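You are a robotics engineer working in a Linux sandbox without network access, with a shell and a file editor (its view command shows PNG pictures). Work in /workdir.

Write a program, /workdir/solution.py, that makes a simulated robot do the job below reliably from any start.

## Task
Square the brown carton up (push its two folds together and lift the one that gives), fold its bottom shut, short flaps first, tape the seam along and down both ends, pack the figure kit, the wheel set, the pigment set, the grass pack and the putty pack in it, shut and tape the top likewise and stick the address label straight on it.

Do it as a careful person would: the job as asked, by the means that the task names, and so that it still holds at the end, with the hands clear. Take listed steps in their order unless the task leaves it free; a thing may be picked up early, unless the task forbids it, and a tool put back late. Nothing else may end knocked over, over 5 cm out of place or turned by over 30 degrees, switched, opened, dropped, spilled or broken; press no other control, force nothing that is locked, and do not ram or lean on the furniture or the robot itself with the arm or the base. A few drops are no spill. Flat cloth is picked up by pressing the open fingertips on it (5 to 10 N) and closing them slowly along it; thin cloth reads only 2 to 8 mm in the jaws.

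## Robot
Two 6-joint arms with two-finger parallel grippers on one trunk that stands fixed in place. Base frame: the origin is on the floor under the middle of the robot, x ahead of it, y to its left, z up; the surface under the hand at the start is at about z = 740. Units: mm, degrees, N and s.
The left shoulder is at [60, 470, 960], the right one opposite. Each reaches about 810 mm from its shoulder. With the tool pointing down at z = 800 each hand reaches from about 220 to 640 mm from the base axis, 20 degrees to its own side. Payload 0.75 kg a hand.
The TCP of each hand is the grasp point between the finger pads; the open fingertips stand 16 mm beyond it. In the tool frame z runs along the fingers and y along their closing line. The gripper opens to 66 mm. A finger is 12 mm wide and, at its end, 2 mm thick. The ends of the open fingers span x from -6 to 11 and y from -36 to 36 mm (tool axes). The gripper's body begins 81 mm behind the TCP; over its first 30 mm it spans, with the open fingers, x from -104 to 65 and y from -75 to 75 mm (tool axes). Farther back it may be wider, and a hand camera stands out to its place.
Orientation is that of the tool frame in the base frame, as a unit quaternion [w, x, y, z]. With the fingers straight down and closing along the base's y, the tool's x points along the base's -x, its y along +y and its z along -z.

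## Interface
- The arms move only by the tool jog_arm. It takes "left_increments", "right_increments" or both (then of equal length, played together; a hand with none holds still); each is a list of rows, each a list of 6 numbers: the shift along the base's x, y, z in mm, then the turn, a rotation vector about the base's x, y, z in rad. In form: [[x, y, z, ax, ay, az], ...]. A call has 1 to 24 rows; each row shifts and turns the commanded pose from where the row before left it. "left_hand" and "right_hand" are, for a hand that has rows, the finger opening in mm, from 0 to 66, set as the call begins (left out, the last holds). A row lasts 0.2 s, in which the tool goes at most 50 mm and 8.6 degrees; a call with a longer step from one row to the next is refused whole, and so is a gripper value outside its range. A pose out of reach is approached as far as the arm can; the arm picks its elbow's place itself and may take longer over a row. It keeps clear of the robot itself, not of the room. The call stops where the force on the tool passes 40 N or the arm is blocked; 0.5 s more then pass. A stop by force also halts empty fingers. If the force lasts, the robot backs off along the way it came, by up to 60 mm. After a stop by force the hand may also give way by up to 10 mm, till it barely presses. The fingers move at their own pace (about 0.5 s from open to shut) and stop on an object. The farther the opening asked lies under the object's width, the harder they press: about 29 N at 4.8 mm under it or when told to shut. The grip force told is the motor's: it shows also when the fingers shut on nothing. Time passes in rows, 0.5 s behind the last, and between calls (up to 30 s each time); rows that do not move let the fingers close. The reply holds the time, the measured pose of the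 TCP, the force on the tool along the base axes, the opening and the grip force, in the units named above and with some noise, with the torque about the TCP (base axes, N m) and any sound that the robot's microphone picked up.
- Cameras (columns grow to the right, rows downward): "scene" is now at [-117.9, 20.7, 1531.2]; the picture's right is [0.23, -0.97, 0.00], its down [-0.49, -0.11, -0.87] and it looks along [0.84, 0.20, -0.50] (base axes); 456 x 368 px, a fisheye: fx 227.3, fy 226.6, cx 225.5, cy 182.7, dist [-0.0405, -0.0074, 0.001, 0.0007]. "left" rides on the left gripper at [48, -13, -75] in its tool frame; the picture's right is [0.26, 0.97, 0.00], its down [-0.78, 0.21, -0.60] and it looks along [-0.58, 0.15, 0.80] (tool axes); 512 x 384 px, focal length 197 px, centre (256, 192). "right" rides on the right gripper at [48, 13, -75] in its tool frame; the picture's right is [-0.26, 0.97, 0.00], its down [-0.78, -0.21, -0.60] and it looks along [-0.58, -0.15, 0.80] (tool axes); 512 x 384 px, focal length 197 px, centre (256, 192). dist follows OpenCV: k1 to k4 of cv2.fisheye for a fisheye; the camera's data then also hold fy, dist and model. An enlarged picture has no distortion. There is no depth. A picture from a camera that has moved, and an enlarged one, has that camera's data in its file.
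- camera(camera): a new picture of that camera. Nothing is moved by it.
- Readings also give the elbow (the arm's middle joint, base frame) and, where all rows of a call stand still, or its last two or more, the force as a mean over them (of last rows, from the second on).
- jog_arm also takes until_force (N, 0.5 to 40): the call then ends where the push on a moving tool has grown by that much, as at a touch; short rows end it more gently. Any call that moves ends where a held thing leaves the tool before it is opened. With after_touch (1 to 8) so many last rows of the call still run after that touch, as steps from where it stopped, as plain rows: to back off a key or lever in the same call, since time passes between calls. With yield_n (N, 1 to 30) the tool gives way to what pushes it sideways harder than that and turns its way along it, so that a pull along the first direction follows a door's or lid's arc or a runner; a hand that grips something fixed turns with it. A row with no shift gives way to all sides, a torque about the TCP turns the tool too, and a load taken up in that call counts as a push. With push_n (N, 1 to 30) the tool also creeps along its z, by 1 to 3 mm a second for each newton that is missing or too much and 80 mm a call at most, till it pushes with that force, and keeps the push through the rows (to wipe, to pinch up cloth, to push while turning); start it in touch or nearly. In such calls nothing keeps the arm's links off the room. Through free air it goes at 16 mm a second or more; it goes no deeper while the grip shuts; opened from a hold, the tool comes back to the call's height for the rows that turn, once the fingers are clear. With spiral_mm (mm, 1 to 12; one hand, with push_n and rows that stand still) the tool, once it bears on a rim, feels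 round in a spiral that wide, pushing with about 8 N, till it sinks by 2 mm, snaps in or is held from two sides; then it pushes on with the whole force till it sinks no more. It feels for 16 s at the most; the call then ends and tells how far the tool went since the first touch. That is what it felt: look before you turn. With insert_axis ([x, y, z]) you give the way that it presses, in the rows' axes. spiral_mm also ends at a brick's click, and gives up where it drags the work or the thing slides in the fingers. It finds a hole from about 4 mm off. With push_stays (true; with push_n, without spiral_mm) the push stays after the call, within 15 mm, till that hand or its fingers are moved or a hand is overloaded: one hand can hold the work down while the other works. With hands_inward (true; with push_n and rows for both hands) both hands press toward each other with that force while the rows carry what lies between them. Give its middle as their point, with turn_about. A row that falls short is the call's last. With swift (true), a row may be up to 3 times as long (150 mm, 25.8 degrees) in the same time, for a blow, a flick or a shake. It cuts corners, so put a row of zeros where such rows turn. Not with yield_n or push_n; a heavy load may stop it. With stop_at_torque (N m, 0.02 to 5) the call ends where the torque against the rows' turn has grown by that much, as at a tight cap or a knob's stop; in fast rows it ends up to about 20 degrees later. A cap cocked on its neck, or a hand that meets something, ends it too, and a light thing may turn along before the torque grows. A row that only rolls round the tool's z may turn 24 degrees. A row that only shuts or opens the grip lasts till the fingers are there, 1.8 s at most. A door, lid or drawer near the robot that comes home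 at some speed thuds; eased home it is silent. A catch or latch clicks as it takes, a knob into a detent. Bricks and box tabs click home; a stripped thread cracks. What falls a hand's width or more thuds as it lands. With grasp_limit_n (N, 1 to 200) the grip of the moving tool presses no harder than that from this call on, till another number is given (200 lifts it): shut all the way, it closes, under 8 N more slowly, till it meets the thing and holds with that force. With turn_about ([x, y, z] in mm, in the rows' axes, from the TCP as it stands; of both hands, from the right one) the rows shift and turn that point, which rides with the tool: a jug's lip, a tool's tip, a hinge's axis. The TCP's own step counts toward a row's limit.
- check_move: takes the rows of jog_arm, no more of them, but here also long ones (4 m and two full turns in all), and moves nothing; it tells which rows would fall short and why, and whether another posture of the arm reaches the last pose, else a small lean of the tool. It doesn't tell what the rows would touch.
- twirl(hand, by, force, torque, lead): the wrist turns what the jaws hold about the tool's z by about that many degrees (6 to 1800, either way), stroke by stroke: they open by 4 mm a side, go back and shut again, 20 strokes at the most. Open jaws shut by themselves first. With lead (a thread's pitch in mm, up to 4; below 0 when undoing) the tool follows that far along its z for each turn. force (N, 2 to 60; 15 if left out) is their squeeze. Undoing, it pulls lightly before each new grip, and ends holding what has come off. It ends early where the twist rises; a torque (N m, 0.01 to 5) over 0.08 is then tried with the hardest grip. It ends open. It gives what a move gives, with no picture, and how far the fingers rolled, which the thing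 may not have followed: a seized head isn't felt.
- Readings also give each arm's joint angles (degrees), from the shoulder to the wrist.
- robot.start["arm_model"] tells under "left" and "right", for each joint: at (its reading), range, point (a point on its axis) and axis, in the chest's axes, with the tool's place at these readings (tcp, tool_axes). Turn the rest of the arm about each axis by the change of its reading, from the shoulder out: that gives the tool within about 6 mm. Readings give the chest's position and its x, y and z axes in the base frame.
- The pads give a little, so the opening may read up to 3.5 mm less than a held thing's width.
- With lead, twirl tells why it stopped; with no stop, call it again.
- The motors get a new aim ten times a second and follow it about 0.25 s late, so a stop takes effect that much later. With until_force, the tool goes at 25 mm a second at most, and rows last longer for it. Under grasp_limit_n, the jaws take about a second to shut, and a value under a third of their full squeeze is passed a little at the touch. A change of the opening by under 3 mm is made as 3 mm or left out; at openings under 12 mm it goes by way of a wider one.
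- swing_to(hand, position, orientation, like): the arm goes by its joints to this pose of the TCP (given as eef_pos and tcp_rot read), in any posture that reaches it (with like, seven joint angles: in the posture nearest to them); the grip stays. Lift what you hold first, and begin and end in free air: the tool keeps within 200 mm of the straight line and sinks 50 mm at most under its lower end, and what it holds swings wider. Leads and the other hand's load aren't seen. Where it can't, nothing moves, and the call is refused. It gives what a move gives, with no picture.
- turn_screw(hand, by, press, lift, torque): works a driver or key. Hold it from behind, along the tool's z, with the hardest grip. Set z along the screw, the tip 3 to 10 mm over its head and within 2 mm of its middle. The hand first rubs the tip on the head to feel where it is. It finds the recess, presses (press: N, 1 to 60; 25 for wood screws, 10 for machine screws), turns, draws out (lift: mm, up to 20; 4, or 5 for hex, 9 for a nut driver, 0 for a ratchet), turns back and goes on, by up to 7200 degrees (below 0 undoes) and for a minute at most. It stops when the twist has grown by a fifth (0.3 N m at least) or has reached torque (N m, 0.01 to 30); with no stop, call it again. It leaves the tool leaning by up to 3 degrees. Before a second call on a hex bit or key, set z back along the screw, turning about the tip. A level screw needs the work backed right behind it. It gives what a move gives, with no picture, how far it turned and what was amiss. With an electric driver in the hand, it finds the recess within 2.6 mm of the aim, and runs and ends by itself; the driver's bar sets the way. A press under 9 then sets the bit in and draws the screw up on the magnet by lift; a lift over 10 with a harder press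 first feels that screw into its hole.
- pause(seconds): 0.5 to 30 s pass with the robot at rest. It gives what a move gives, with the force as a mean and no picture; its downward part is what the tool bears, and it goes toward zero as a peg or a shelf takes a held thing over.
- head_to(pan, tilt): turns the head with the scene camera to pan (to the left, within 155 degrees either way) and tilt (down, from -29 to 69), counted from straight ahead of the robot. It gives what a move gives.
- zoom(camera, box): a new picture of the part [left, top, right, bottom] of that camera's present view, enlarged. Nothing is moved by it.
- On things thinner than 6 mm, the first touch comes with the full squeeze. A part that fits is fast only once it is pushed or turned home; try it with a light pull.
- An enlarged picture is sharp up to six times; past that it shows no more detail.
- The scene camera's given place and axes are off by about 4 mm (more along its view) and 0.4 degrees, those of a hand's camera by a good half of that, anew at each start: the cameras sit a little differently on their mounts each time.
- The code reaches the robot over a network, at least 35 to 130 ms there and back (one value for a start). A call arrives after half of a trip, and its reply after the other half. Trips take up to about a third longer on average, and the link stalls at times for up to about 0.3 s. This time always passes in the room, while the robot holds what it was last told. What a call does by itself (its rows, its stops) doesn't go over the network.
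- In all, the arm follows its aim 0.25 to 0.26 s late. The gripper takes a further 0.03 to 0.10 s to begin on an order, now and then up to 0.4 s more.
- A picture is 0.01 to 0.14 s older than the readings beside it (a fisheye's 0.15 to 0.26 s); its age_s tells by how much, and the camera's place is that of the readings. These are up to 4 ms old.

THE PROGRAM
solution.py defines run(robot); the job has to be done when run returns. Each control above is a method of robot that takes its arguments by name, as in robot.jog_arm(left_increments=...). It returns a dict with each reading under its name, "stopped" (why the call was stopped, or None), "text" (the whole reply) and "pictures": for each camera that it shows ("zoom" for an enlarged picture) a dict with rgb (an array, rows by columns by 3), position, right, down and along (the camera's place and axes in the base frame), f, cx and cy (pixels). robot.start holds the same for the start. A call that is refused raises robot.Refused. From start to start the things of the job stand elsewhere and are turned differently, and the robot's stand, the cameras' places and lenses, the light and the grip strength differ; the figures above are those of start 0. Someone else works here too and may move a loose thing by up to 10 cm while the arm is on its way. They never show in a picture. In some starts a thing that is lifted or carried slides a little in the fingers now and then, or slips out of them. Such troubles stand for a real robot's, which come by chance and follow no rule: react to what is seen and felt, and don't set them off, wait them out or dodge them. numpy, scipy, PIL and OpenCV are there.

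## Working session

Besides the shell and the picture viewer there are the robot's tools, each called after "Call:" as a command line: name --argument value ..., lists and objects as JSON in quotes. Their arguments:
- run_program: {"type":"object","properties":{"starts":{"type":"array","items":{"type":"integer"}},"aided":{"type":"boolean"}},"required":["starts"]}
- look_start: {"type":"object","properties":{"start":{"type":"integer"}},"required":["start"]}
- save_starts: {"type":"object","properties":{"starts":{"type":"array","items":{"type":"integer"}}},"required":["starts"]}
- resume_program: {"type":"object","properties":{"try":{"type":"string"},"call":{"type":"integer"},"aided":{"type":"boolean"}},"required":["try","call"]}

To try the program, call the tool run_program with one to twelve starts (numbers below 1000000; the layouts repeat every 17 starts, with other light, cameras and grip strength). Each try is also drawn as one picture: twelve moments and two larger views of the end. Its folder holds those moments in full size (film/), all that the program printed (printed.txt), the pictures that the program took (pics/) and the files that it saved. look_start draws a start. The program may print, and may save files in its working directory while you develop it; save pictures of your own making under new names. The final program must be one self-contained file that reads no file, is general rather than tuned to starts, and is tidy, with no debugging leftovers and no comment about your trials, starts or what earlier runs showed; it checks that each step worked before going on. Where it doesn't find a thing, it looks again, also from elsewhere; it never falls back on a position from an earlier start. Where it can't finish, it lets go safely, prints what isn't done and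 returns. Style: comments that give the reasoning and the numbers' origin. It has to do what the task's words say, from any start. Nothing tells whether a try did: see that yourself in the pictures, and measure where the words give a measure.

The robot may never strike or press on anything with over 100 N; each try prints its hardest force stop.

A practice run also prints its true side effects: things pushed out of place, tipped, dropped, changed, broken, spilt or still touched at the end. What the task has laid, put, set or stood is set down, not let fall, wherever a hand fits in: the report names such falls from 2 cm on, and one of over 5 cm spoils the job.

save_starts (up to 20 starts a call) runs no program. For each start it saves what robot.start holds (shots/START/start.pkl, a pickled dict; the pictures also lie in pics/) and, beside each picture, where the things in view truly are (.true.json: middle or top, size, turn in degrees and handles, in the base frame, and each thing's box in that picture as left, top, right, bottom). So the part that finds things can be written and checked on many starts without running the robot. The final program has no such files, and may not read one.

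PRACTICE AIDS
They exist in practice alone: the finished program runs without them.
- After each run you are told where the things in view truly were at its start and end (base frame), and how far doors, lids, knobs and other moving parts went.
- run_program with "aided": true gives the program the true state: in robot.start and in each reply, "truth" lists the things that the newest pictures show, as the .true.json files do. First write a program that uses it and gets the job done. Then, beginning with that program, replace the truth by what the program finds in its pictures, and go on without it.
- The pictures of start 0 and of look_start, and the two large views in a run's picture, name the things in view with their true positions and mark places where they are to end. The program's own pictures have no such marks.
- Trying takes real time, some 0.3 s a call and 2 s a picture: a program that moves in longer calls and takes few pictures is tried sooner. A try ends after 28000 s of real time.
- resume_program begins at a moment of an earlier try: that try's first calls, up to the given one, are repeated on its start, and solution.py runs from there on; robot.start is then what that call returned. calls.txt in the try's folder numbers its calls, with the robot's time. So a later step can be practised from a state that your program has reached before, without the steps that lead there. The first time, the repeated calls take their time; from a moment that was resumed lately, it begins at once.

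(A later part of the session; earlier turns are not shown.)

```bash
cd /workdir; cat src/70_tape.py src/80_label.py src/90_run.py dev.py
```

```text
# ---------------------------------------------------------------- taping

GUN_READY = Pose((370, -370, 1090), rx(15) @ ry(26) @ DOWN)       # the gun then hangs clear of everything


def on_handle(gun):
    return Pose(gun @ HANDLE + 8 * Z, axes(-Z, y=gun.R[:, 1]))


def check_gun(body):
    if not 16 < body.arm["right"].width < 30:       # the handle reads 22 mm
        raise Trouble("the tape gun isn't in the fingers")


def take_gun(body, eye, gun):
    """The gun lies on its side. Lifted by the handle, it swings down between the pads till it hangs nearly straight."""
    arm, tool = body.arm["right"], on_handle(gun)
    body.swing(right=tool + 150 * Z, grip={"right": 50})
    body.move(right=tool + 40 * Z, free=True)
    confirm(eye, gun)
    body.move(right=tool, speed=10)
    body.grip("right", 0, rows=5, grasp_limit_n=200)
    check_gun(body)
    eye.gun_home = eye.gun_home or gun      # should it fall, it still belongs here
    arm.put_down = lambda: put_gun_back(body, eye)
    arm.load = GUN_WEIGHT * Z, vec(-55, 17, 118)
    body.move(right=[tool + gun.R @ way for way in ((20, 0, 112), (80, 0, 212), (100, 30, 312))], speed=15)
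    body.move(right=GUN_READY, spin=4, free=True)


def put_gun_back(body, eye):
    """Stands the gun on its roller's end where that lay, and lowers the handle on an arc about it."""
    arm, gun = body.arm["right"], eye.gun_home
    tool = on_handle(gun)
    body.move(right=GUN_READY, speed=20, spin=4, free=True)
    body.move(right=tool + gun.R @ (140, 0, 292), speed=20, spin=4, free=True)
    check_gun(body)
    foot = find_held_gun(body, eye) @ GUN_FOOT
    radius, hang = np.hypot(foot[0], foot[2]), heading((-foot[0], foot[2]))

    def leaning(angle, rise=-1):
        return place(gun @ (GUN_FOOT + 11 * X) + rise * Z, tool.R, vec(-radius * cosd(angle), foot[1], radius * sind(angle)))

    body.move(right=leaning(hang, 15), speed=15, free=True)
    body.move(right=leaning(hang, 2), speed=5)
    arm.unload()
    body.move(right=[leaning(a) for a in np.linspace(hang, 9, 9)], speed=10)
    body.release("right", 50)
    eye.gun_home = None
    body.leave(["right"])


def rolling(box, held, y, z, lean, push=(0, 0), aside=0):
    """The tool's pose that puts the roller's axle across the seam at y, z; the handle leans ahead, to the right."""
    R = rx(lean) @ ry(aside) @ axes(X, x=-Z)
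    return (box @ place((0, y, z), R, ROLLER) @ held.inv()).pushing(box.R @ (0, *push))


def holding_down(box, rise, force=0):
    """The left fingers on both long flaps near their left end, one each side of the seam."""
    return (box @ place((0, 90, CARD + rise), rx(-45) @ rz(90) @ DOWN)).pushing(-force * Z)


def backing(box, z, back=0, force=0):
    """The left fingers against the left wall, at the height where the gun presses on the right one."""
    return (box @ place((0, END + 3.5 + back, z), rx(-50) @ rz(90) @ DOWN)).pushing(-force * box.R[:, 1])


def tape_along(body, eye, box):
    """From just left of the middle along the seam to its right end. The tape only takes where the seam is shut."""
    arm, top = body.arm["right"], CARD + ROLLER_RADIUS
    check_gun(body)
    held = find_held_gun(body, eye)
    arm.contact, arm.load = held @ ROLLER, (GUN_WEIGHT * Z, held @ GUN_MIDDLE)
    body.swing(left=holding_down(box, 100) + 60 * Y, grip={"left": 56})
    body.move(left=holding_down(box, 60), free=True)
    confirm(eye, box)
    body.move(left=[holding_down(box, 40), holding_down(box, 6, 8), holding_down(box, 0, 15)], speed=5)
    body.move(right=[rolling(box, held, -184, 77, 26, aside=-10), rolling(box, held, -94, 78, 36, aside=-5),
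                     rolling(box, held, 26, top + 20, 39)], speed=20, spin=4, free=True)
    check_gun(body)
    held = find_held_gun(body, eye)
    body.move(right=[rolling(box, held, 26, top, 39, (0, -f)) for f in (3, 10)], speed=5)
    DBGA('down', box, body)
    body.move(right=rolling(box, held, -99, top, 39, (-1, -10)), speed=5)
    DBGA('end', box, body)
    return held


def tape_down(body, eye, box, held):
    """On round the edge and two thirds down the wall, as the leaflet shows it; there the tape is cut."""
    top, wall = CARD + ROLLER_RADIUS, -END - ROLLER_RADIUS
    body.move(left=[holding_down(box, 0), holding_down(box, 25) + 45 * Y], speed=8)
    body.move(left=backing(box, -30, 12), free=True, grip={"left": 66})
    body.move(left=backing(box, -30), speed=4)
    body.move(right=[rolling(box, held, -104, top + 9, 43), rolling(box, held, wall - 6, top + 8, 56),
                     rolling(box, held, wall - 9, -6, 65)], speed=6, spin=3, free=True)
    check_gun(body)
    held = find_held_gun(body, eye)
    body.move(right=rolling(box, held, wall + 2, -6, 67), speed=4)
    DBGA('touch', box, body)
    # Pressed on the wall, the handle twists by 7.5 degrees between the pads, and the carton yields by 5 mm.
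    twisted = held @ place(HANDLE, rz(-7.5), HANDLE)
    body.follow([{"left": backing(box, z - 6, 0, 6), "right": rolling(box, twisted, wall + 5, z, 61, (6, 0))}
                 for z in (-24, -54)], speed=4, spin=2)
    DBGA('wall', box, body)
    # Tipped up, the gun bears on its blade, some 35 mm above the roller, and that cuts the tape.
    body.follow([{"left": backing(box, z, 0, 7), "right": rolling(box, twisted, wall + y, -56, lean, (7, 0))}
                 for lean, y, z in ((51, 6, -55), (44, 7, -40), (39, 2, -30), (35, -2, -27))], speed=5, spin=2)
    DBGA('cut', box, body)
    body.move(left=backing(box, -30, 15), speed=10,
              right=[rolling(box, held, wall - 18, -42, 39), rolling(box, held, wall - 63, -2, 33)])
    body.leave(["left"])


def wall_taped(body, eye, box):
    """The head can't see the end walls, so the right hand's camera looks."""
    body.swing(right=place(box @ (0, -END - 130, 20), rx(60) @ rz(90) @ DOWN), grip={"right": 66})
    view = eye.hand_view("right")
    body.rest(["right"])
    return taped(view, box @ Pose(-END * Y, rx(90)), range(-8, -48, -6))


def tape_right_half(body, eye, rim):
    """The gun can't start on the left wall within the arm's reach, so a seam is taped in two overlapping halves."""
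    box = find_carton(eye, boxes(rim, AJAR, CLOSED))
    if taped(eye.view(box.p, 320), box + CARD * Z, range(-104, 10, 8)) and wall_taped(body, eye, box):
        return True
    take_gun(body, eye, find_gun(eye))
    tape_down(body, eye, box, tape_along(body, eye, box))
    put_gun_back(body, eye)
# ---------------------------------------------------------------- the label

LABEL = block(Pose(), (-57, 57), (-38, 38), (-0.2, 0))      # x runs along it, away from the end that is pinched
FEEDER = block(Pose(), (-22, 83), (-59, 59), (-75, -0.3))   # under it
LABEL_BITE = vec(-44, 0, 0)
LABEL_SPOT = flat_pose(WORK[0] - 10, 205, RIM_ON_BOTTOM)
# As the leaflet shows it: on one flap, along the seam, in the middle of its length; 5 mm from the carton's edge.
LABEL_PLACE = flat_pose(-34, 0, 2, 90)


def find_label(eye):
    return find(eye, "label", {"on its feeder": (Pose((TABLE + 75) * Z), [LABEL, FEEDER])},
                flat_pose(585, -40, 0), 130, 45, masked=False)


def label_on(eye, spot, part):
    return find(eye, "label", {"on the carton": (Pose(), [part])}, spot, 30, 20, span=300)


def on_right_wall(box, back=0):
    return box @ place((0, -END - 3.5 - back, -50), rx(50) @ rz(-90) @ DOWN)


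def make_room(body, eye):
    """The hand has to come at the label low and from the work spot, so the carton is pushed to the left."""
    box = find_carton(eye, boxes(RIM_ON_BOTTOM, CLOSED), (WORK[0], 115))
    if box.p[1] > LABEL_SPOT.p[1] - 20:
        return True
    body.swing(right=on_right_wall(box, 50) + 100 * Z, grip={"right": 66})
    body.move(right=on_right_wall(box, 12), free=True)
    confirm(eye, box)
    body.move(right=on_right_wall(box), speed=5)
    body.move(right=[on_right_wall(box.toward(LABEL_SPOT, t)) for t in np.linspace(0, 1, 6)[1:]], speed=12)
    body.move(right=on_right_wall(LABEL_SPOT, 40) + 20 * Z, speed=15)
    body.leave(["right"])


def pinching(label, skew):
    """One finger over the label's near end and one under it; the hand's rear camera is on the right."""
    return label @ place(LABEL_BITE, rz(skew) @ ry(-68) @ rz(-90) @ DOWN)


def take_label(body, eye):
    """Draws the label off its feeder. Gives the frame of its pinched end in the tool's frame."""
    label = find_label(eye)
    skew = next((s for s in range(0, 41, 4) if at_ease("right", pinching(label, s) + 25 * Z)), None)
    if skew is None:
        raise Trouble("the label lies out of reach")
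    tool, back = pinching(label, skew), label.R @ rz(skew) @ -X
    body.swing(right=tool + 70 * back + 90 * Z, grip={"right": 24})
    body.move(right=tool + 35 * back + 5 * Z, free=True)
    confirm(eye, label)
    body.move(right=tool, speed=6)
    body.grip("right", 0, rows=5, grasp_limit_n=200)
    body.move(right=[tool + 4 * back + 15 * Z, tool + 16 * back + 35 * Z, tool + 36 * back + 65 * Z], speed=4)
    body.move(right=tool + 90 * back + 135 * Z, speed=12)
    return Pose(TIP, axes(Y, x=tool.R.T @ label.R[:, 0]))


def laying(spot, held, rise):
    """The pinched end slopes by 28 degrees, so that the finger under it stays off the carton."""
    return spot @ Pose(LABEL_BITE + rise * Z, ry(28)) @ held.inv()


def on_label(spot, along, rise=0, force=0):
    return (spot @ place((along, 0, rise), ry(20) @ DOWN)).pushing(-force * Z)


def lay_label(body, eye, spot, held):
    """Lays the label's free end on the carton, and anew while it lies askew; it doesn't stick till it is pressed."""
    aim = spot
    for _ in range(4):
        body.move(right=laying(aim, held, 85), speed=15, free=True)
        body.move(right=laying(aim, held, 10), speed=5)
        lies = label_on(eye, spot, block(Pose(), (-20, 57), (-38, 38), (-0.2, 0)))
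        if agree(lies, spot, 6, 2) and abs((spot.inv() @ lies.p)[1]) < 3:
            break
        aim = spot @ lies.inv() @ aim
    return aim


def stick_label(body, eye):
    box = find_carton(eye, boxes(RIM_ON_BOTTOM, CLOSED), LABEL_SPOT.p[:2])
    spot = box @ LABEL_PLACE
    view = eye.view(spot.p, 300)
    if view.read(spot @ lattice((-50, 50), (-34, 34), (0, 0), n=15), view.white).mean() > 0.3:
        return True
    held = take_label(body, eye)
    body.swing(right=eased("right", laying(spot, held, 115) - 40 * Y))
    confirm(eye, box)
    aim = lay_label(body, eye, spot, held)
    body.swing(left=on_label(spot, 30, 90), grip={"left": 44})
    body.move(left=on_label(spot, 30, 20), free=True)
    body.move(left=[on_label(spot, 30), on_label(spot, 30, force=8)], speed=5)
    body.release("right", 10)
    body.move(right=laying(aim, held, 10) - 25 * aim.R[:, 0], speed=4)
    body.move(right=laying(aim, held, 35) - 60 * aim.R[:, 0], speed=10)
    body.leave(["right"])
    for along in (46, 23, 0, -23, -46):
        body.move(left=[body.arm["left"].goal.pushing(0 * Z) + 14 * Z, on_label(spot, along, 14), on_label(spot, along),
                        on_label(spot, along, force=9)], speed=7)
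    body.leave(["left"])
    DBG('stuck', spot.inv() @ label_on(eye, spot, LABEL).p)
# ---------------------------------------------------------------- the job

def withdraw(body):
    """Puts down what is still held, lets go, and takes both hands up and back to rest."""
    for hand, arm in body.arm.items():
        put_down, arm.put_down = arm.put_down, None
        with suppress(Trouble):
            if put_down and arm.width > 16:
                put_down()
        arm.unload()
        with suppress(Trouble):
            body.release(hand, min(66, arm.width + 12))
    for _ in range(3):
        with suppress(Trouble):
            return body.leave()


def see_through(body, eye, rounds, step, *args):
    """Repeats a step, which begins by looking and says True once it sees its work done."""
    reason = "it doesn't stay so"
    for _ in range(rounds):
        try:
            if step(body, eye, *args):
                return
        except Trouble as trouble:
            DBGT(body, step, trouble)
            reason = trouble
            withdraw(body)
    raise Trouble(reason)


def calibrate(body, eye):
    return eye.calibrate()


def shutting(side, rim):
    return [(f"fold the {side} flaps", 5, fold_flaps, rim), (f"tape half of the {side} seam", 7, tape_right_half, rim),
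            ("turn the carton across", 4, turn_across, rim), ("turn it on", 4, turn_along, rim),
            (f"tape the rest of the {side} seam", 7, tape_right_half, rim)]


PLAN = [("calibrate the hands", 2, calibrate), ("clear the work spot", 16, clear_packs),
        ("square the carton up", 12, square_up), ("stand it up", 4, stand_up), *shutting("bottom", RIM_ON_FLAPS),
        ("turn it over", 4, turn_over), ("open its top wide", 4, splay), ("pack the five packs", 14, pack_next),
        *shutting("top", RIM_ON_BOTTOM), ("push the carton aside", 4, make_room), ("stick the label on", 4, stick_label)]


def run(robot):
    body = Body(robot)
    eye = Eye(body)
    for n, (_, *step) in enumerate(PLAN):
        try:
            see_through(body, eye, *step)
        except Trouble as trouble:
            print(f"Stopped, because {trouble}. Not done: " + "; ".join(task for task, *_ in PLAN[n:]) + ".")
            return
    print("The carton is packed, taped and labelled.")
# ======== development harness ========
import pickle, json
np.set_printoptions(precision=1,suppress=True,linewidth=200)
A=vec
def _project(pic,P):
    d=np.asarray(P,float)-pic['position']
    x,y,z=d@pic['right'],d@pic['down'],d@pic['along']
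    if pic.get('model')=='fisheye':
        r=np.hypot(x,y); t=np.arctan2(r,z); k=pic['dist']
        td=t*(1+k[0]*t**2+k[1]*t**4+k[2]*t**6+k[3]*t**8)
        return np.stack([pic['cx']+pic['f']*td*x/r,pic['cy']+pic['fy']*td*y/r],-1)
    return np.stack([pic['cx']+pic['f']*x/z,pic['cy']+pic['f']*y/z],-1)
class DEV: n=0; time=0; T={}; scene=None; log=[]; verbose=True; last=None; robot=None; eye=None
def P(*a):
    with open('log.txt','a') as f: print(DEV.n,*a,file=f)
_call=Body.call
def call(s,tool,**kw):
    r=_call(s,tool,**kw); DEV.n+=1; DEV.last=r
    for t in r.get('truth') or []: DEV.T[t['name']]=dict(t,n=DEV.n)
    DEV.time=r.get('time',DEV.time)
    if 'scene' in (r.get('pictures') or {}): DEV.scene={k:v for k,v in r['pictures']['scene'].items() if k!='rgb'}
    if tool=='jog_arm':
        with open('tr.pkl','ab') as f: pickle.dump(dict(n=DEV.n,stopped=r['stopped'],**{h:dict(sent=(a.sent.p,a.sent.R),q=a.q,pose=(a.pose.p,a.pose.R),F=a.force,drag=a.drag,trim=a.trim,goal=(a.goal.p,a.goal.R,a.goal.force),w=a.width,T=r[h+'_ft_torque'],moved=h+'_increments' in kw) for h,a in s.arm.items()}),f)
    if tool not in('camera','zoom'):
        extra=[l for l in r['text'].split('\n') if not l.startswith(('left_','right_','time','chest','head','stops so far')) and not (l.startswith(('left joints allow','right joints allow')))]
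        if extra: P('   >>',' | '.join(extra)[:220])
    else:
        pic=r['pictures'].get('zoom') or r['pictures'].get(kw['camera'])
        pickle.dump(dict(pic=dict(pic,rgb=None),truth=r.get('truth') or [],table=DEV.eye and DEV.eye.table,arms={h:(a.pose.p,a.pose.R,a.q,a.width) for h,a in s.arm.items()},kw=kw,mount=DEV.eye and (DEV.eye.mount.p,DEV.eye.mount.R),tag=[f.name for f in __import__('traceback').extract_stack()][-8:-1]),open(f'p{DEV.n:04d}.pkl','wb'))
        cv2.imwrite(f'p{DEV.n:04d}.png',pic['rgb'][...,::-1])
    return r
Body.call=call
def show(s,h):
    a=s.arm[h]; e=a.held_back()
    P(h[0],a.pose.p.round().astype(int),'e',e[:3],e[3:].round().astype(int),'F',a.force.round().astype(int),'o',a.width,'q',a.q.round().astype(int))
_move=Body.move
def move(s,left=None,right=None,**kw):
    ok=_move(s,left,right,**kw)
    if DEV.verbose:
        for h,w in zip(HANDS,(left,right)):
            if w is not None: show(s,h)
    return ok
Body.move=move
_grip=Body.grip
def grip(s,hand,opening,**kw):
    w=_grip(s,hand,opening,**kw); DEV.verbose and P(hand[0],'grip',opening,'->',w); return w
Body.grip=grip
def dhead(b,pan,tilt):
    b.call('head_to',pan=pan,tilt=tilt); b.call('camera',camera='scene')
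def tell(r,tag=''):
    o=[]
    for t in r.get('truth') or []:
        n=t['name']; I=lambda v:[int(x) for x in v]
        if n=='brown carton': o.append(f"C{I(t['centre'])} yaw{t['yaw']:.0f} tilt{t['tilt']}")
        elif n=='brown carton inside': o.append(f"In{I(t['top'])}")
        elif 'now' in t: o.append(''.join(w[0] if w!='bottom' else 'B' for w in n.split()[2:] if w!='flap')+f"={t['now']:.0f}")
        elif 'gun' in n: o.append(f"gun{I(t['centre'])} {t['yaw']:.0f} {t['tilt']}")
        elif n not in('figure kit','wheel set','pigment set','grass pack','putty pack','address label','label feeder','carton leaflet'): o.append(str(t))
    P('T',tag,' '.join(sorted(o)))
def look(b,Pt,size=150,tag=''):
    u,v=_project(DEV.scene,Pt); u=int(np.clip(u-size/2,0,456-size)); v=int(np.clip(v-size/2,0,368-size))
    return b.call('zoom',camera='scene',box=[u,v,u+size,v+size])
def hlook(b,h,box=None,tag=''):
    r=b.call('camera',camera=h) if box is None else b.call('zoom',camera=h,box=box); tell(r,tag); return r
def _plain(o):
    if isinstance(o,dict): return {k:_plain(v) for k,v in o.items() if k not in('robot','body','put_down','parts')}
    if isinstance(o,(list,tuple)): return type(o)(_plain(v) for v in o)
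    if hasattr(o,'__dict__') and type(o).__name__ in globals(): return {'__cls':type(o).__name__,**_plain(o.__dict__)}
    return o
def _unplain(o):
    if isinstance(o,dict):
        d={k:_unplain(v) for k,v in o.items() if k!='__cls'}
        if '__cls' in o:
            x=object.__new__(globals()[o['__cls']]); x.__dict__.update(d)
            if o['__cls']=='Pose' and 'force' not in d: x.force=np.zeros(3)
            return x
        return d
    if isinstance(o,(list,tuple)): return type(o)(_unplain(v) for v in o)
    return o
def ck(b,name):
    pickle.dump(dict(b=_plain(b),n=DEV.n,T=DEV.T,scene=DEV.scene,**({'eye':_plain(DEV.eye)} if DEV.eye else {})),open(f'ck_{name}.pkl','wb')); P('CK',name,'t=%.0f'%DEV.time)
OFF0=dict(left=A(-1.3,-.05,-.02,2.23,0,-.79),right=A(1.03,.16,-.04,-1.29,-2.51,-1.61))
def begin(robot,cls=None):
    if STATE is None:
        for t in robot.start.get('truth') or []: DEV.T[t['name']]=t
        return (cls or Body)(robot)
    b=_unplain(STATE['b']); b.robot=robot; DEV.n=STATE['n']; DEV.T=STATE['T']; DEV.scene=STATE['scene']
    if cls: b.__class__=cls
    for h,a in b.arm.items():
        a.put_down=None
        if not hasattr(a,'offset'): a.offset=np.zeros(6); a.recalibrate(OFF0[h])
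    return b
def true_gun(b,h='right',fresh=True):
    if type(b.robot).__name__=='Fake':
        Rg=axes(vec(-.93,0,-.37),x=vec(-.37,0,.93)); return b.arm[h].pose@Pose(vec(-90,-39,233)-Rg@vec(142,-52,0),Rg)
    if fresh and DEV.T['red tape gun'].get('n')!=DEV.n: look(b,b.arm[h].pose@vec(-55,0,130),100)
    t=DEV.T['red tape gun']; c=A(*t['centre']); d=unit(c-A(*t['handles'][0]))
    z=unit(np.cross(d,b.arm[h].pose.R[:,1])); R=np.column_stack([d,np.cross(z,d),z])@rz(-10.6)
    G=Pose(c,R); rel=b.arm[h].pose.inv()@G
    P('ingun',rel@A(142,-52,0),rel@A(-93.4,-17.5,0),'swing %.0f lean %.0f'%(np.degrees(np.arctan2(rel.R[0,0],rel.R[2,0])),np.degrees(np.arcsin(rel.R[1,0]))))
    return G
def quick(b,tag=''):
    r=b.call('zoom',camera='scene',box=[130,60,330,260]); T={t['name']:t for t in r['truth']}; c=T.get('brown carton',{})
    P('Q',tag,c.get('centre'),c.get('yaw'),c.get('tilt'),' '.join(''.join(w[0] if w!='bottom' else 'B' for w in n.split()[2:] if w!='flap')+f"={t['now']:.1f}" for n,t in sorted(T.items()) if 'now' in t))
def tip(point,R): return Pose(np.asarray(point,float)-16*R[:,2],R)
def at(pt,R,local,F=(0,0,0)): return Pose(A(*pt)-R@A(*local),R,F)
RR=axes(-Z,y=Y)
class Fake:
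    """offline robot that follows its commands exactly: tests reach only"""
    def __init__(s,b=None):
        s.start=pickle.load(open('/workdir/shots/0/start.pkl','rb')); s.start['truth']=[]; s.worst={}; s.t=0
        s.pose={h:(b.arm[h].sent if b else Arm(h,s.start).pose) for h in HANDS}; s.q={h:(b.arm[h].q if b else Arm(h,s.start).q) for h in HANDS}
    def reply(s):
        r=dict(stopped=None,text='',truth=[],pictures={k:dict(s.start['pictures']['scene']) for k in('scene','zoom','left','right')})
        for h in HANDS:
            x,y,z,w=Rotation.from_matrix(s.pose[h].R).as_quat(); q=s.q[h]
            r.update({h+'_tcp_rot':[w,x,y,z],h+'_eef_pos':s.pose[h].p,h+'_joint angles':np.insert(q,2,0),h+'_wrist_force':[0,0,0],h+'_ft_torque':[0,0,0],h+'_opening':20})
        return r
    def jog_arm(s,**kw):
        for h in HANDS:
            for row in kw.get(h+'_increments') or []:
                s.pose[h]=s.pose[h].nudged(np.r_[row[:3],np.degrees(row[3:])]); q=inverse(h,s.pose[h],s.q[h])
                w=s.worst.setdefault(h,dict(slack=99,pitch=99,jump=0))
                w['slack']=min(w['slack'],round(slack(q))); w['pitch']=min(w['pitch'],round(abs(q[4]))); w['jump']=max(w['jump'],round(abs(q-s.q[h]).max())); s.q[h]=q
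        s.t+=.5+.2*max(len(kw.get(h+'_increments') or []) for h in HANDS)
        return s.reply()
    def __getattr__(s,n): return lambda **kw: s.reply()
def allq(b,tag=''):
    r=b.call('zoom',camera='scene',box=[100,20,340,260]); T={t['name']:t for t in r['truth']}; c=T.get('brown carton',{})
    P('Q',tag,c.get('centre'),c.get('yaw'),c.get('tilt'),' '.join(''.join(w[0] if w!='bottom' else 'B' for w in n.split()[2:] if w!='flap')+f"={t['now']:.0f}" for n,t in sorted(T.items()) if 'now' in t and(abs(t['now'])>.9) and n[13:] not in('back wall','right wall')))
def true_carton(b,fresh=True):
    """standing carton's frame (y along the seam) from the truth"""
    if fresh: b.call('zoom',camera='scene',box=[100,20,340,260])
    t=DEV.T['brown carton']; i=DEV.T['brown carton inside']
    C=Pose((i['top'][0],i['top'][1],0),rz(wrap(t['yaw']+90,180))); P('carton',C.p[:2],wrap(t['yaw']+90,180),i['n'],t['n']); return C
```

Call:
run_program --starts '[0,1]' --aided true

```text
start 0: the program ran to its end; ended at 358 s after 277 calls; force stops 0; side effects: none; picture: runs/085_start0/film.png
truly, at the start (base frame, mm): brown carton middle [365.0, -65.0, 742.0], turned -90.0 degrees; figure kit middle [318.0, 117.0, 753.0], turned 177.0 degrees; brown carton inside top [325.0, -65.0, 818.0], turned -90.0 degrees; wheel set middle [320.0, 228.0, 755.0], turned 90.0 degrees; pigment set middle [486.0, 243.0, 757.0], turned -48.0 degrees; grass pack middle [476.0, 85.0, 752.0], turned -24.0 degrees; putty pack middle [620.0, 138.0, 754.0], turned 61.0 degrees; address label middle [580.0, -10.0, 815.0], turned -90.0 degrees; brown carton back bottom flap middle [281.0, -215.0, 751.0], turned to 0.0 degrees (shut 90.0, open 0.0); brown carton back wall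 middle [365.0, -215.0, 751.0], turned to 178.0 degrees (shut 90.0, open 0.0); brown carton front bottom flap middle [281.0, -65.0, 742.0], turned to 0.0 degrees (shut 90.0, open 0.0); brown carton left bottom flap middle [285.0, -30.0, 748.0], turned to 0.0 degrees (shut 90.0, open 0.0); brown carton left wall middle [365.0, -30.0, 748.0], turned to 2.0 degrees (shut 90.0, open 0.0); brown carton back top flap middle [449.0, -215.0, 751.0], turned to 0.0 degrees (shut 90.0, open 0.0); brown carton front top flap middle [449.0, -65.0, 742.0], turned to 0.0 degrees (shut 90.0, open 0.0); brown carton left top flap middle [445.0, -30.0, 748.0], turned to 0.0 degrees (shut 90.0, open 0.0)
truly, at the end (base frame, mm): figure kit middle [318.0, 117.0, 753.0], turned 177.0 degrees; brown carton inside top [325.0, -65.0, 818.0], turned -90.0 degrees; wheel set middle [320.0, 228.0, 755.0], turned 90.0 degrees; pigment set middle [486.0, 243.0, 757.0], turned -48.0 degrees; grass pack middle [476.0, 85.0, 752.0], turned -24.0 degrees; putty pack middle [620.0, 138.0, 754.0], turned 61.0 degrees; address label middle [580.0, -10.0, 815.0], turned -90.0 degrees; red tape gun middle [394.0, -433.0, 769.0], turned -10.0 degrees; brown carton back bottom flap middle [281.0, -215.0, 751.0], turned to 0.0 degrees (shut 90.0, open 0.0); brown carton back wall middle [365.0, -215.0, 751.0], turned to 178.0 degrees (shut 90.0, open 0.0)
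truly, parts that move: brown carton back bottom flap turns from 90 (shut) to 0 (open) degrees: 0 at the start, 0 to 0 on the way, 0 at the end; brown carton back wall turns from 90 (shut) to 0 (open) degrees: 178 at the start, 178 to 178 on the way, 178 at the end; brown carton front bottom flap turns from 90 (shut) to 0 (open) degrees: 0 at the start, 0 to 0 on the way, 0 at the end; brown carton left bottom flap turns from 90 (shut) to 0 (open) degrees: 0 at the start, 0 to 0 on the way, 0 at the end; brown carton left wall turns from 90 (shut) to 0 (open) degrees: 2 at the start, 2 to 2 on the way, 2 at the end; brown carton back top flap turns from 90 (shut) to 0 (open) degrees: 0 at the start, 0 to 0 on the way, 0 at the end; brown carton front top flap turns from 90 (shut) to 0 (open) degrees: 0 at the start, 0 to 0 on the way, 0 at the end; brown carton left top flap turns from 90 (shut) to 0 (open) degrees: 0 at the start, 0 to 0 on the way, 0 at the end

start 1: the program ran to its end; ended at 578 s after 310 calls; force stops 0; side effects: none; picture: runs/085_start1/film.png
truly, at the start (base frame, mm): brown carton middle [296.0, -192.0, 742.0], turned -74.0 degrees; figure kit middle [328.0, 159.0, 753.0], turned 107.0 degrees; brown carton inside top [257.0, -203.0, 819.0], turned -74.0 degrees; wheel set middle [406.0, 25.0, 755.0], turned -173.0 degrees; pigment set middle [435.0, 175.0, 757.0], turned 162.0 degrees; grass pack middle [490.0, 75.0, 752.0], turned -94.0 degrees; putty pack middle [569.0, 68.0, 754.0], turned 56.0 degrees; address label middle [582.0, -83.0, 815.0], turned -117.0 degrees; brown carton left top flap middle [363.0, -137.0, 748.0], turned to 0.0 degrees (shut 90.0, open 0.0); brown carton front top flap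 middle [376.0, -169.0, 742.0], turned to -0.0 degrees (shut 90.0, open 0.0); brown carton left wall middle [286.0, -159.0, 748.0], turned to 2.0 degrees (shut 90.0, open 0.0); brown carton back top flap middle [418.0, -313.0, 751.0], turned to 0.0 degrees (shut 90.0, open 0.0); brown carton back wall middle [337.0, -336.0, 751.0], turned to 178.0 degrees (shut 90.0, open 0.0); brown carton left bottom flap middle [209.0, -181.0, 748.0], turned to 0.0 degrees (shut 90.0, open 0.0); brown carton front bottom flap middle [215.0, -216.0, 742.0], turned to -0.0 degrees (shut 90.0, open 0.0); brown carton back bottom flap middle [256.0, -360.0, 751.0], turned to 0.0 degrees (shut 90.0, open 0.0)
truly, at the end (base frame, mm): brown carton middle [326.0, 21.0, 742.0], turned -91.0 degrees; figure kit middle [424.0, 556.0, 753.0], turned 179.0 degrees; brown carton inside top [286.0, 21.0, 818.0], turned -91.0 degrees; wheel set middle [540.0, 366.0, 755.0], turned 180.0 degrees; pigment set middle [543.0, 605.0, 757.0], turned 180.0 degrees; grass pack middle [542.0, 486.0, 752.0], turned 0.0 degrees; putty pack middle [421.0, 436.0, 754.0], turned 179.0 degrees; address label middle [582.0, -83.0, 815.0], turned -117.0 degrees; red tape gun middle [411.0, -526.0, 769.0], turned 1.0 degrees
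truly, parts that move: brown carton left top flap turns from 90 (shut) to 0 (open) degrees: 0 at the start, -0.4 to 0.4 on the way, -0 at the end; brown carton front top flap turns from 90 (shut) to 0 (open) degrees: -0 at the start, -0 to 0.3 on the way, 0 at the end; brown carton left wall turns from 90 (shut) to 0 (open) degrees: 2 at the start, 2 to 2 on the way, 2 at the end; brown carton back top flap turns from 90 (shut) to 0 (open) degrees: 0 at the start, 0 to 0.4 on the way, 0.4 at the end; brown carton back wall turns from 90 (shut) to 0 (open) degrees: 178 at the start, 178 to 178 on the way, 178 at the end; brown carton left bottom flap turns from 90 (shut) to 0 (open) degrees: 0 at the start, -0.6 to 0.3 on the way, 0 at the end; brown carton front bottom flap turns from 90 (shut) to 0 (open) degrees: -0 at the start, -0.2 to 0.4 on the way, 0.2 at the end; brown carton back bottom flap turns from 90 (shut) to 0 (open) degrees: 0 at the start, 0 to 0.5 on the way, 0.5 at the end
```

```bash
cd /workdir; N=400 ./G 085 | head -40; echo ...; N=300 ./G 085 | awk '/start1/{f=1} f' | head -120
```

```text
== 085_start0
34 cal 31 0.35347948420147696 [-1.4 -0. 0.2 2.7 0.2 -1.7 1. -0. 0.2 -1.5 -2.3 -1.7 6.9 -0.2 -3.2 -0.3 -0.5 -0.6]
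37 CK s00_calibrate t=40
38 see label 0.30 on its feeder [581. -7. 815.] 0.7 err [0.5 3.2 0. ] 0.7
40 packs fig 0.72 [2. 1.]0; whe 0.71 [1. 1.]0; pig 0.19 [-1. 1.]0; gra 0.53 [1. 4.]1; put 0.63 [-0. 3.]1
42 packs fig 0.72 [2. 1.]1; whe 0.71 [1. 1.]0; pig 0.19 [-1. 1.]0; gra 0.53 [1. 4.]1; put 0.63 [-0. 3.]1
50 packs fig 0.72 [2. 1.]1; whe 0.77 [-3. -3.]0; pig 0.19 [-1. 1.]0; gra 0.53 [1. 4.]1; put 0.63 [-0. 3.]1
50 TROUBLE clear_packs the pigment set isn't to be seen ['clear_packs:942', 'find_packs:806']
50 CK trouble50 t=57
55 packs fig 0.72 [1. 1.]1; whe 0.71 [1. 1.]0; pig 0.19 [-1. 1.]0; gra 0.53 [1. 4.]1; put 0.63 [-0. 3.]1
57 packs fig 0.72 [1. 1.]1; whe 0.71 [1. 1.]0; pig 0.19 [-1. 1.]0; gra 0.53 [1. 4.]1; put 0.63 [-0. 3.]1
65 packs fig 0.72 [1. 1.]1; whe 0.77 [-2. -2.]0; pig 0.19 [-1. 1.]0; gra 0.53 [1. 4.]1; put 0.63 [-0. 3.]1
65 TROUBLE clear_packs the pigment set isn't to be seen ['clear_packs:942', 'find_packs:806']
65 CK trouble65 t=76
70 packs fig 0.71 [2. 1.]0; whe 0.71 [1. 1.]0; pig 0.19 [-1. 1.]0; gra 0.53 [1. 4.]1; put 0.62 [-0. 3.]1
72 packs fig 0.73 [2. 1.]0; whe 0.71 [1. 1.]0; pig 0.19 [-1. 1.]0; gra 0.53 [1. 4.]1; put 0.62 [-0. 3.]1
80 packs fig 0.73 [2. 1.]0; whe 0.71 [1. 1.]0; pig 0.19 [-1. 1.]0; gra 0.53 [1. 4.]1; put 0.62 [-0. 3.]1
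80 TROUBLE clear_packs the pigment set isn't to be seen ['clear_packs:942', 'find_packs:806']
80 CK trouble80 t=96
85 packs fig 0.72 [2. 1.]0; whe 0.70 [1. 1.]2; pig 0.19 [-1. 1.]0; gra 0.52 [1. 4.]1; put 0.63 [-0. 3.]0
87 packs fig 0.72 [2. 1.]0; whe 0.70 [1. 1.]2; pig 0.19 [-1. 1.]0; gra 0.52 [1. 4.]1; put 0.63 [-0. 3.]0
95 packs fig 0.72 [2. 1.]0; whe 0.70 [1. 1.]2; pig 0.19 [-1. 1.]0; gra 0.52 [1. 4.]1; put 0.63 [-0. 3.]0
95 TROUBLE clear_packs the pigment set isn't to be seen ['clear_packs:942', 'find_packs:806']
95 CK trouble95 t=116
100 packs fig 0.72 [1. 1.]2; whe 0.71 [1. 1.]0; pig 0.19 [-1. 1.]0; gra 0.53 [1. 4.]1; put 0.63 [-0. 3.]1
102 packs fig 0.72 [1. 1.]2; whe 0.71 [1. 1.]0; pig 0.19 [-1. 1.]0; gra 0.53 [1. 4.]1; put 0.63 [-0. 3.]1
110 packs fig 0.72 [1. 1.]2; whe 0.71 [1. 1.]0; pig 0.19 [-1. 1.]0; gra 0.53 [1. 4.]1; put 0.63 [-0. 3.]1
110 TROUBLE clear_packs the pigment set isn't to be seen ['clear_packs:942', 'find_packs:806']
110 CK trouble110 t=136
115 packs fig 0.72 [2. 1.]0; whe 0.70 [1. 1.]0; pig 0.19 [-1. 1.]0; gra 0.53 [1. 4.]1; put 0.63 [-0. 3.]0
117 packs fig 0.72 [2. 1.]1; whe 0.70 [1. 1.]0; pig 0.19 [-1. 1.]0; gra 0.53 [1. 4.]1; put 0.63 [-0. 3.]0
125 packs fig 0.72 [2. 1.]1; whe 0.70 [1. 1.]0; pig 0.19 [-1. 1.]0; gra 0.53 [1. 4.]1; put 0.63 [-0. 3.]0
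125 TROUBLE clear_packs the pigment set isn't to be seen ['clear_packs:942', 'find_packs:806']
125 CK trouble125 t=156
130 packs fig 0.71 [2. 1.]-1; whe 0.71 [1. 1.]2; pig 0.20 [-1. 1.]0; gra 0.53 [1. 4.]1; put 0.62 [-0. 3.]1
132 packs fig 0.72 [2. 1.]1; whe 0.71 [1. 1.]2; pig 0.20 [-1. 1.]0; gra 0.53 [1. 4.]1; put 0.62 [-0. 3.]1
140 packs fig 0.72 [2. 1.]1; whe 0.71 [1. 1.]2; pig 0.20 [-1. 1.]0; gra 0.53 [1. 4.]1; put 0.62 [-0. 3.]1
140 TROUBLE clear_packs the pigment set isn't to be seen ['clear_packs:942', 'find_packs:806']
140 CK trouble140 t=176
145 packs fig 0.72 [2. 1.]0; whe 0.71 [1. 1.]0; pig 0.19 [-1. 1.]0; gra 0.53 [1. 4.]1; put 0.63 [-0. 3.]1
...
== 085_start1
34 cal 32 0.6194956259923887 [-0.1 -0.3 -0.2 -1.3 -0.3 -2.1 1.1 -0.3 -0.1 -0.8 -3.1 -4.8 0.2 -7.2 8.7 0.1 -0.3 -0.7]
37 CK s00_calibrate t=38
38 see label 0.28 on its feeder [592. -77. 815.] -26.4 err [9.8 6.4 0. ] 0.6
40 packs fig 0.73 [6. 4.]1; whe 0.70 [9. 5.]1; pig 0.53 [8. 5.]1; gra 0.35 [10. 5.]2; put 0.61 [9. 6.]-1
41 packs pig 0.61 [7. 5.]0
44 confirm pigment set 0.60 0.60
47 confirm pigment set 0.47 0.47
59 packs fig 0.73 [6. 4.]1; whe 0.70 [9. 5.]1; pig 0.59 [2. 6.]2; gra 0.34 [10. 5.]2; put 0.61 [9. 6.]-1
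60 packs fig 0.70 [6. 4.]1
63 confirm figure kit 0.61 0.61
66 confirm figure kit 0.40 0.40
78 packs fig 0.78 [3. 5.]2; whe 0.70 [10. 5.]0; pig 0.59 [2. 6.]2; gra 0.34 [9. 5.]0; put 0.60 [9. 6.]-1
79 packs gra 0.45 [8. 5.]0
82 confirm grass pack 0.45 0.45
85 confirm grass pack 0.30 0.30
98 packs fig 0.77 [3. 5.]2; whe 0.71 [10. 5.]0; pig 0.59 [2. 6.]2; gra 0.46 [4. 8.]2; put 0.61 [9. 6.]-1
99 packs put 0.73 [8. 6.]-1
102 confirm putty pack 0.70 0.70
105 confirm putty pack 0.52 0.53
118 packs fig 0.78 [3. 5.]2; whe 0.70 [10. 5.]-0; pig 0.59 [2. 6.]2; gra 0.46 [4. 8.]3; put 0.62 [5. 5.]2
119 packs whe 0.70 [8. 4.]0
122 confirm wheel set 0.70 0.69
125 confirm wheel set 0.57 0.57
137 packs fig 0.78 [3. 5.]2; whe 0.65 [7. 9.]2; pig 0.59 [2. 6.]2; gra 0.45 [4. 8.]2; put 0.61 [5. 5.]1
137 CK s01_clear_packs t=192
138 see carton 0.13 2 [309. -190. 740.] 16.8 err [13.3 2.3] 0.8 
139 see carton 0.13 2 [309. -190. 740.] 16.7 err [13.5 2.3] 0.7 
143 confirm carton 0.08 0.08 [-1.2 -0.7 -0.4]
150 see carton 0.14 2 [342. 23. 740.] 1.0 err [11. 6.2] 0.0 
151 see carton 0.12 2 [342. 23. 740.] 1.3 err [10.8 6.2] 0.3 
155 confirm carton 0.12 0.12 [-0.4 -0.9 -1. ]
158 squeezed L [2.1 113.7 5.1] e [1.9 -0.8 3.2] F [-1. 13. 10.] R [-0.6 -228.3 18.9] e [-0.6 0.2 -1. ] F [-9. -20. 8.]
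160 30 L [2. 113.3 5.3] e [1.9 -1.2 3.3] F [1. 8. 12.] R [6.1 -222.7 84. ] e [6.4 -13.9 -5.7] F [-0. -18. -6.]
160 84 L [2. 113.3 5.3] e [1.9 -1.2 3.3] F [1. 8. 12.] R [6.1 -222.7 84. ] e [6.4 -13.9 -5.7] F [-0. -18. -6.]
161 TROUBLE square_up a fingertip has lost its fold ['square_up:1107', 'raise_sleeve:1078']
161 CK trouble161 t=252
167 see carton 0.14 2 [338. 35. 740.] 1.3 err [11.2 6.5] 0.3 
168 see carton 0.12 2 [338. 35. 740.] 1.2 err [10.9 6.5] 0.2 
172 confirm carton 0.12 0.12 [-0.4 -0.1 -0.7]
175 squeezed L [-0.4 113.3 4.9] e [-0.4 -1.2 3. ] F [-3. 13. 12.] R [-1.7 -228.2 17.7] e [-1.6 0.3 -2.3] F [-9. -19. 4.]
177 30 L [0.2 113.6 5. ] e [0.1 -1. 3. ] F [-4. 13. 13.] R [4.8 -222.9 83.7] e [5.1 -14. -6. ] F [-1. -18. -5.]
177 84 L [0.2 113.6 5. ] e [0.1 -1. 3. ] F [-4. 13. 13.] R [4.8 -222.9 83.7] e [5.1 -14. -6. ] F [-1. -18. -5.]
178 TROUBLE square_up a fingertip has lost its fold ['square_up:1107', 'raise_sleeve:1078']
178 CK trouble178 t=290
184 see carton 0.14 2 [337. 47. 740.] 0.5 err [11.1 5.8] 0.5 
185 see carton 0.13 2 [337. 47. 740.] 0.6 err [11.1 6. ] 0.6 
189 confirm carton 0.09 0.08 [-0.1 -0.9 0.1]
196 see carton 0.14 2 [338. 28. 740.] 0.0 err [11.2 6.6] 1.0 
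197 see carton 0.13 2 [338. 28. 740.] -0.2 err [11.4 6.6] 0.8 
201 confirm carton 0.12 0.12 [-0.1 -0.1 0. ]
204 squeezed L [1.1 113.8 5. ] e [1.1 -0.8 3. ] F [-2. 14. 12.] R [0.5 -228.3 19. ] e [0.5 0.3 -0.9] F [-6. -17. 5.]
206 30 L [0.3 113.8 4.6] e [0.3 -0.8 2.6] F [-1. 13. 18.] R [6.2 -221.7 85.8] e [6.2 -13. -3.9] F [-0. -17. -7.]
206 84 L [0.3 113.8 4.6] e [0.3 -0.8 2.6] F [-1. 13. 18.] R [6.2 -221.7 85.8] e [6.2 -13. -3.9] F [-0. -17. -7.]
207 TROUBLE square_up a fingertip has lost its fold ['square_up:1107', 'raise_sleeve:1078']
207 CK trouble207 t=352
213 see carton 0.13 2 [335. 38. 740.] -0.1 err [11.4 5.8] -0.1 
214 see carton 0.12 2 [336. 38. 740.] -0.1 err [11.6 5.8] -0.1 
218 confirm carton 0.08 0.08 [-0.1 0.5 0.1]
225 see carton 0.14 2 [338. 28. 740.] -0.7 err [11.4 6.1] 0.3 
226 see carton 0.13 2 [339. 28. 740.] -0.7 err [12.3 6.3] 0.3 
230 confirm carton 0.11 0.11 [-0.9 -0.1 -0.1]
233 squeezed L [3.4 113.9 5.3] e [3.1 -0.6 3.3] F [-3. 15. 13.] R [0.8 -228.2 18.5] e [0.8 0.4 -1.5] F [-3. -14. 3.]
235 30 L [2.8 113.7 5.1] e [2.6 -0.8 3.2] F [-3. 13. 15.] R [6.9 -222.3 83.8] e [6.8 -13.6 -5.8] F [-1. -18. -7.]
235 84 L [2.8 113.7 5.1] e [2.6 -0.8 3.2] F [-3. 13. 15.] R [6.9 -222.3 83.8] e [6.8 -13.6 -5.8] F [-1. -18. -7.]
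236 TROUBLE square_up a fingertip has lost its fold ['square_up:1107', 'raise_sleeve:1078']
236 CK trouble236 t=416
242 see carton 0.13 2 [335. 40. 740.] -0.2 err [11.9 6.2] 0.8 
243 see carton 0.12 2 [335. 40. 740.] -0.1 err [11.5 6.4] 0.9 
247 confirm carton 0.08 0.08 [0.6 -1.5 -0.3]
254 see carton 0.14 2 [338. 30. 740.] -1.1 err [11.4 6.6] 0.9 
255 see carton 0.13 2 [339. 30. 740.] -1.2 err [12.3 6.6] 0.8 
259 confirm carton 0.12 0.12 [-0.9 -0.1 0. ]
262 squeezed L [1.2 112.8 5.1] e [1. -1.7 3.1] F [-1. 14. 12.] R [-0.3 -228.9 18.7] e [-0.3 -0.4 -1.2] F [-5. -18. 6.]
264 30 L [0.9 113. 4.8] e [0.8 -1.5 2.9] F [0. 11. 15.] R [6.4 -223.1 83.9] e [6.1 -14.5 -5.7] F [-1. -18. -6.]
264 84 L [0.9 113. 4.8] e [0.8 -1.5 2.9] F [0. 11. 15.] R [6.4 -223.1 83.9] e [6.1 -14.5 -5.7] F [-1. -18. -6.]
265 TROUBLE square_up a fingertip has lost its fold ['square_up:1107', 'raise_sleeve:1078']
265 CK trouble265 t=479
271 see carton 0.14 2 [337. 40. 740.] -1.1 err [11.6 5.8] 0.9 
272 see carton 0.13 2 [337. 40. 740.] -1.1 err [12.5 6. ] 0.9 
276 confirm carton 0.08 0.08 [-1.6 -0.1 0.4]
283 see carton 0.14 2 [338. 30. 740.] -0.4 err [11.4 6. ] 0.6 
284 see carton 0.13 2 [338. 29. 740.] -0.1 err [11.4 5.5] 0.9 
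288 confirm carton 0.12 0.12 [-0.9 -0.4 -0.8]
291 squeezed L [1.4 112.7 4.9] e [1.3 -1.8 3. ] F [3. 8. 8.] R [-0.6 -229.1 19. ] e [-0.5 -0.5 -0.9] F [-6. -16. 2.]
293 30 L [1.7 114. 5. ] e [1.6 -0.5 3.1] F [-2. 9. 9.] R [6.2 -222. 86.2] e [6.2 -13.3 -3.5] F [0. -16. -6.]
293 84 L [1.7 114. 5. ] e [1.6 -0.5 3.1] F [-2. 9. 9.] R [6.2 -222. 86.2] e [6.2 -13.3 -3.5] F [0. -16. -6.]
294 TROUBLE square_up a fingertip has lost its fold ['square_up:1107', 'raise_sleeve:1078']
294 CK trouble294 t=544
300 see carton 0.14 2 [337. 41. 740.] -0.6 err [11.4 6.5] 0.4 
301 see carton 0.13 2 [337. 42. 740.] -0.6 err [11.4 6.7] 0.4 
305 confirm carton 0.08 0.08 [-0.9 -0.1 0.4]
310 TROUBLE s02_square_up a fingertip has lost its fold ['<lambda>:1900', 'see_through:1674']
310 CK trouble310 t=578
310 GAVE UP
```

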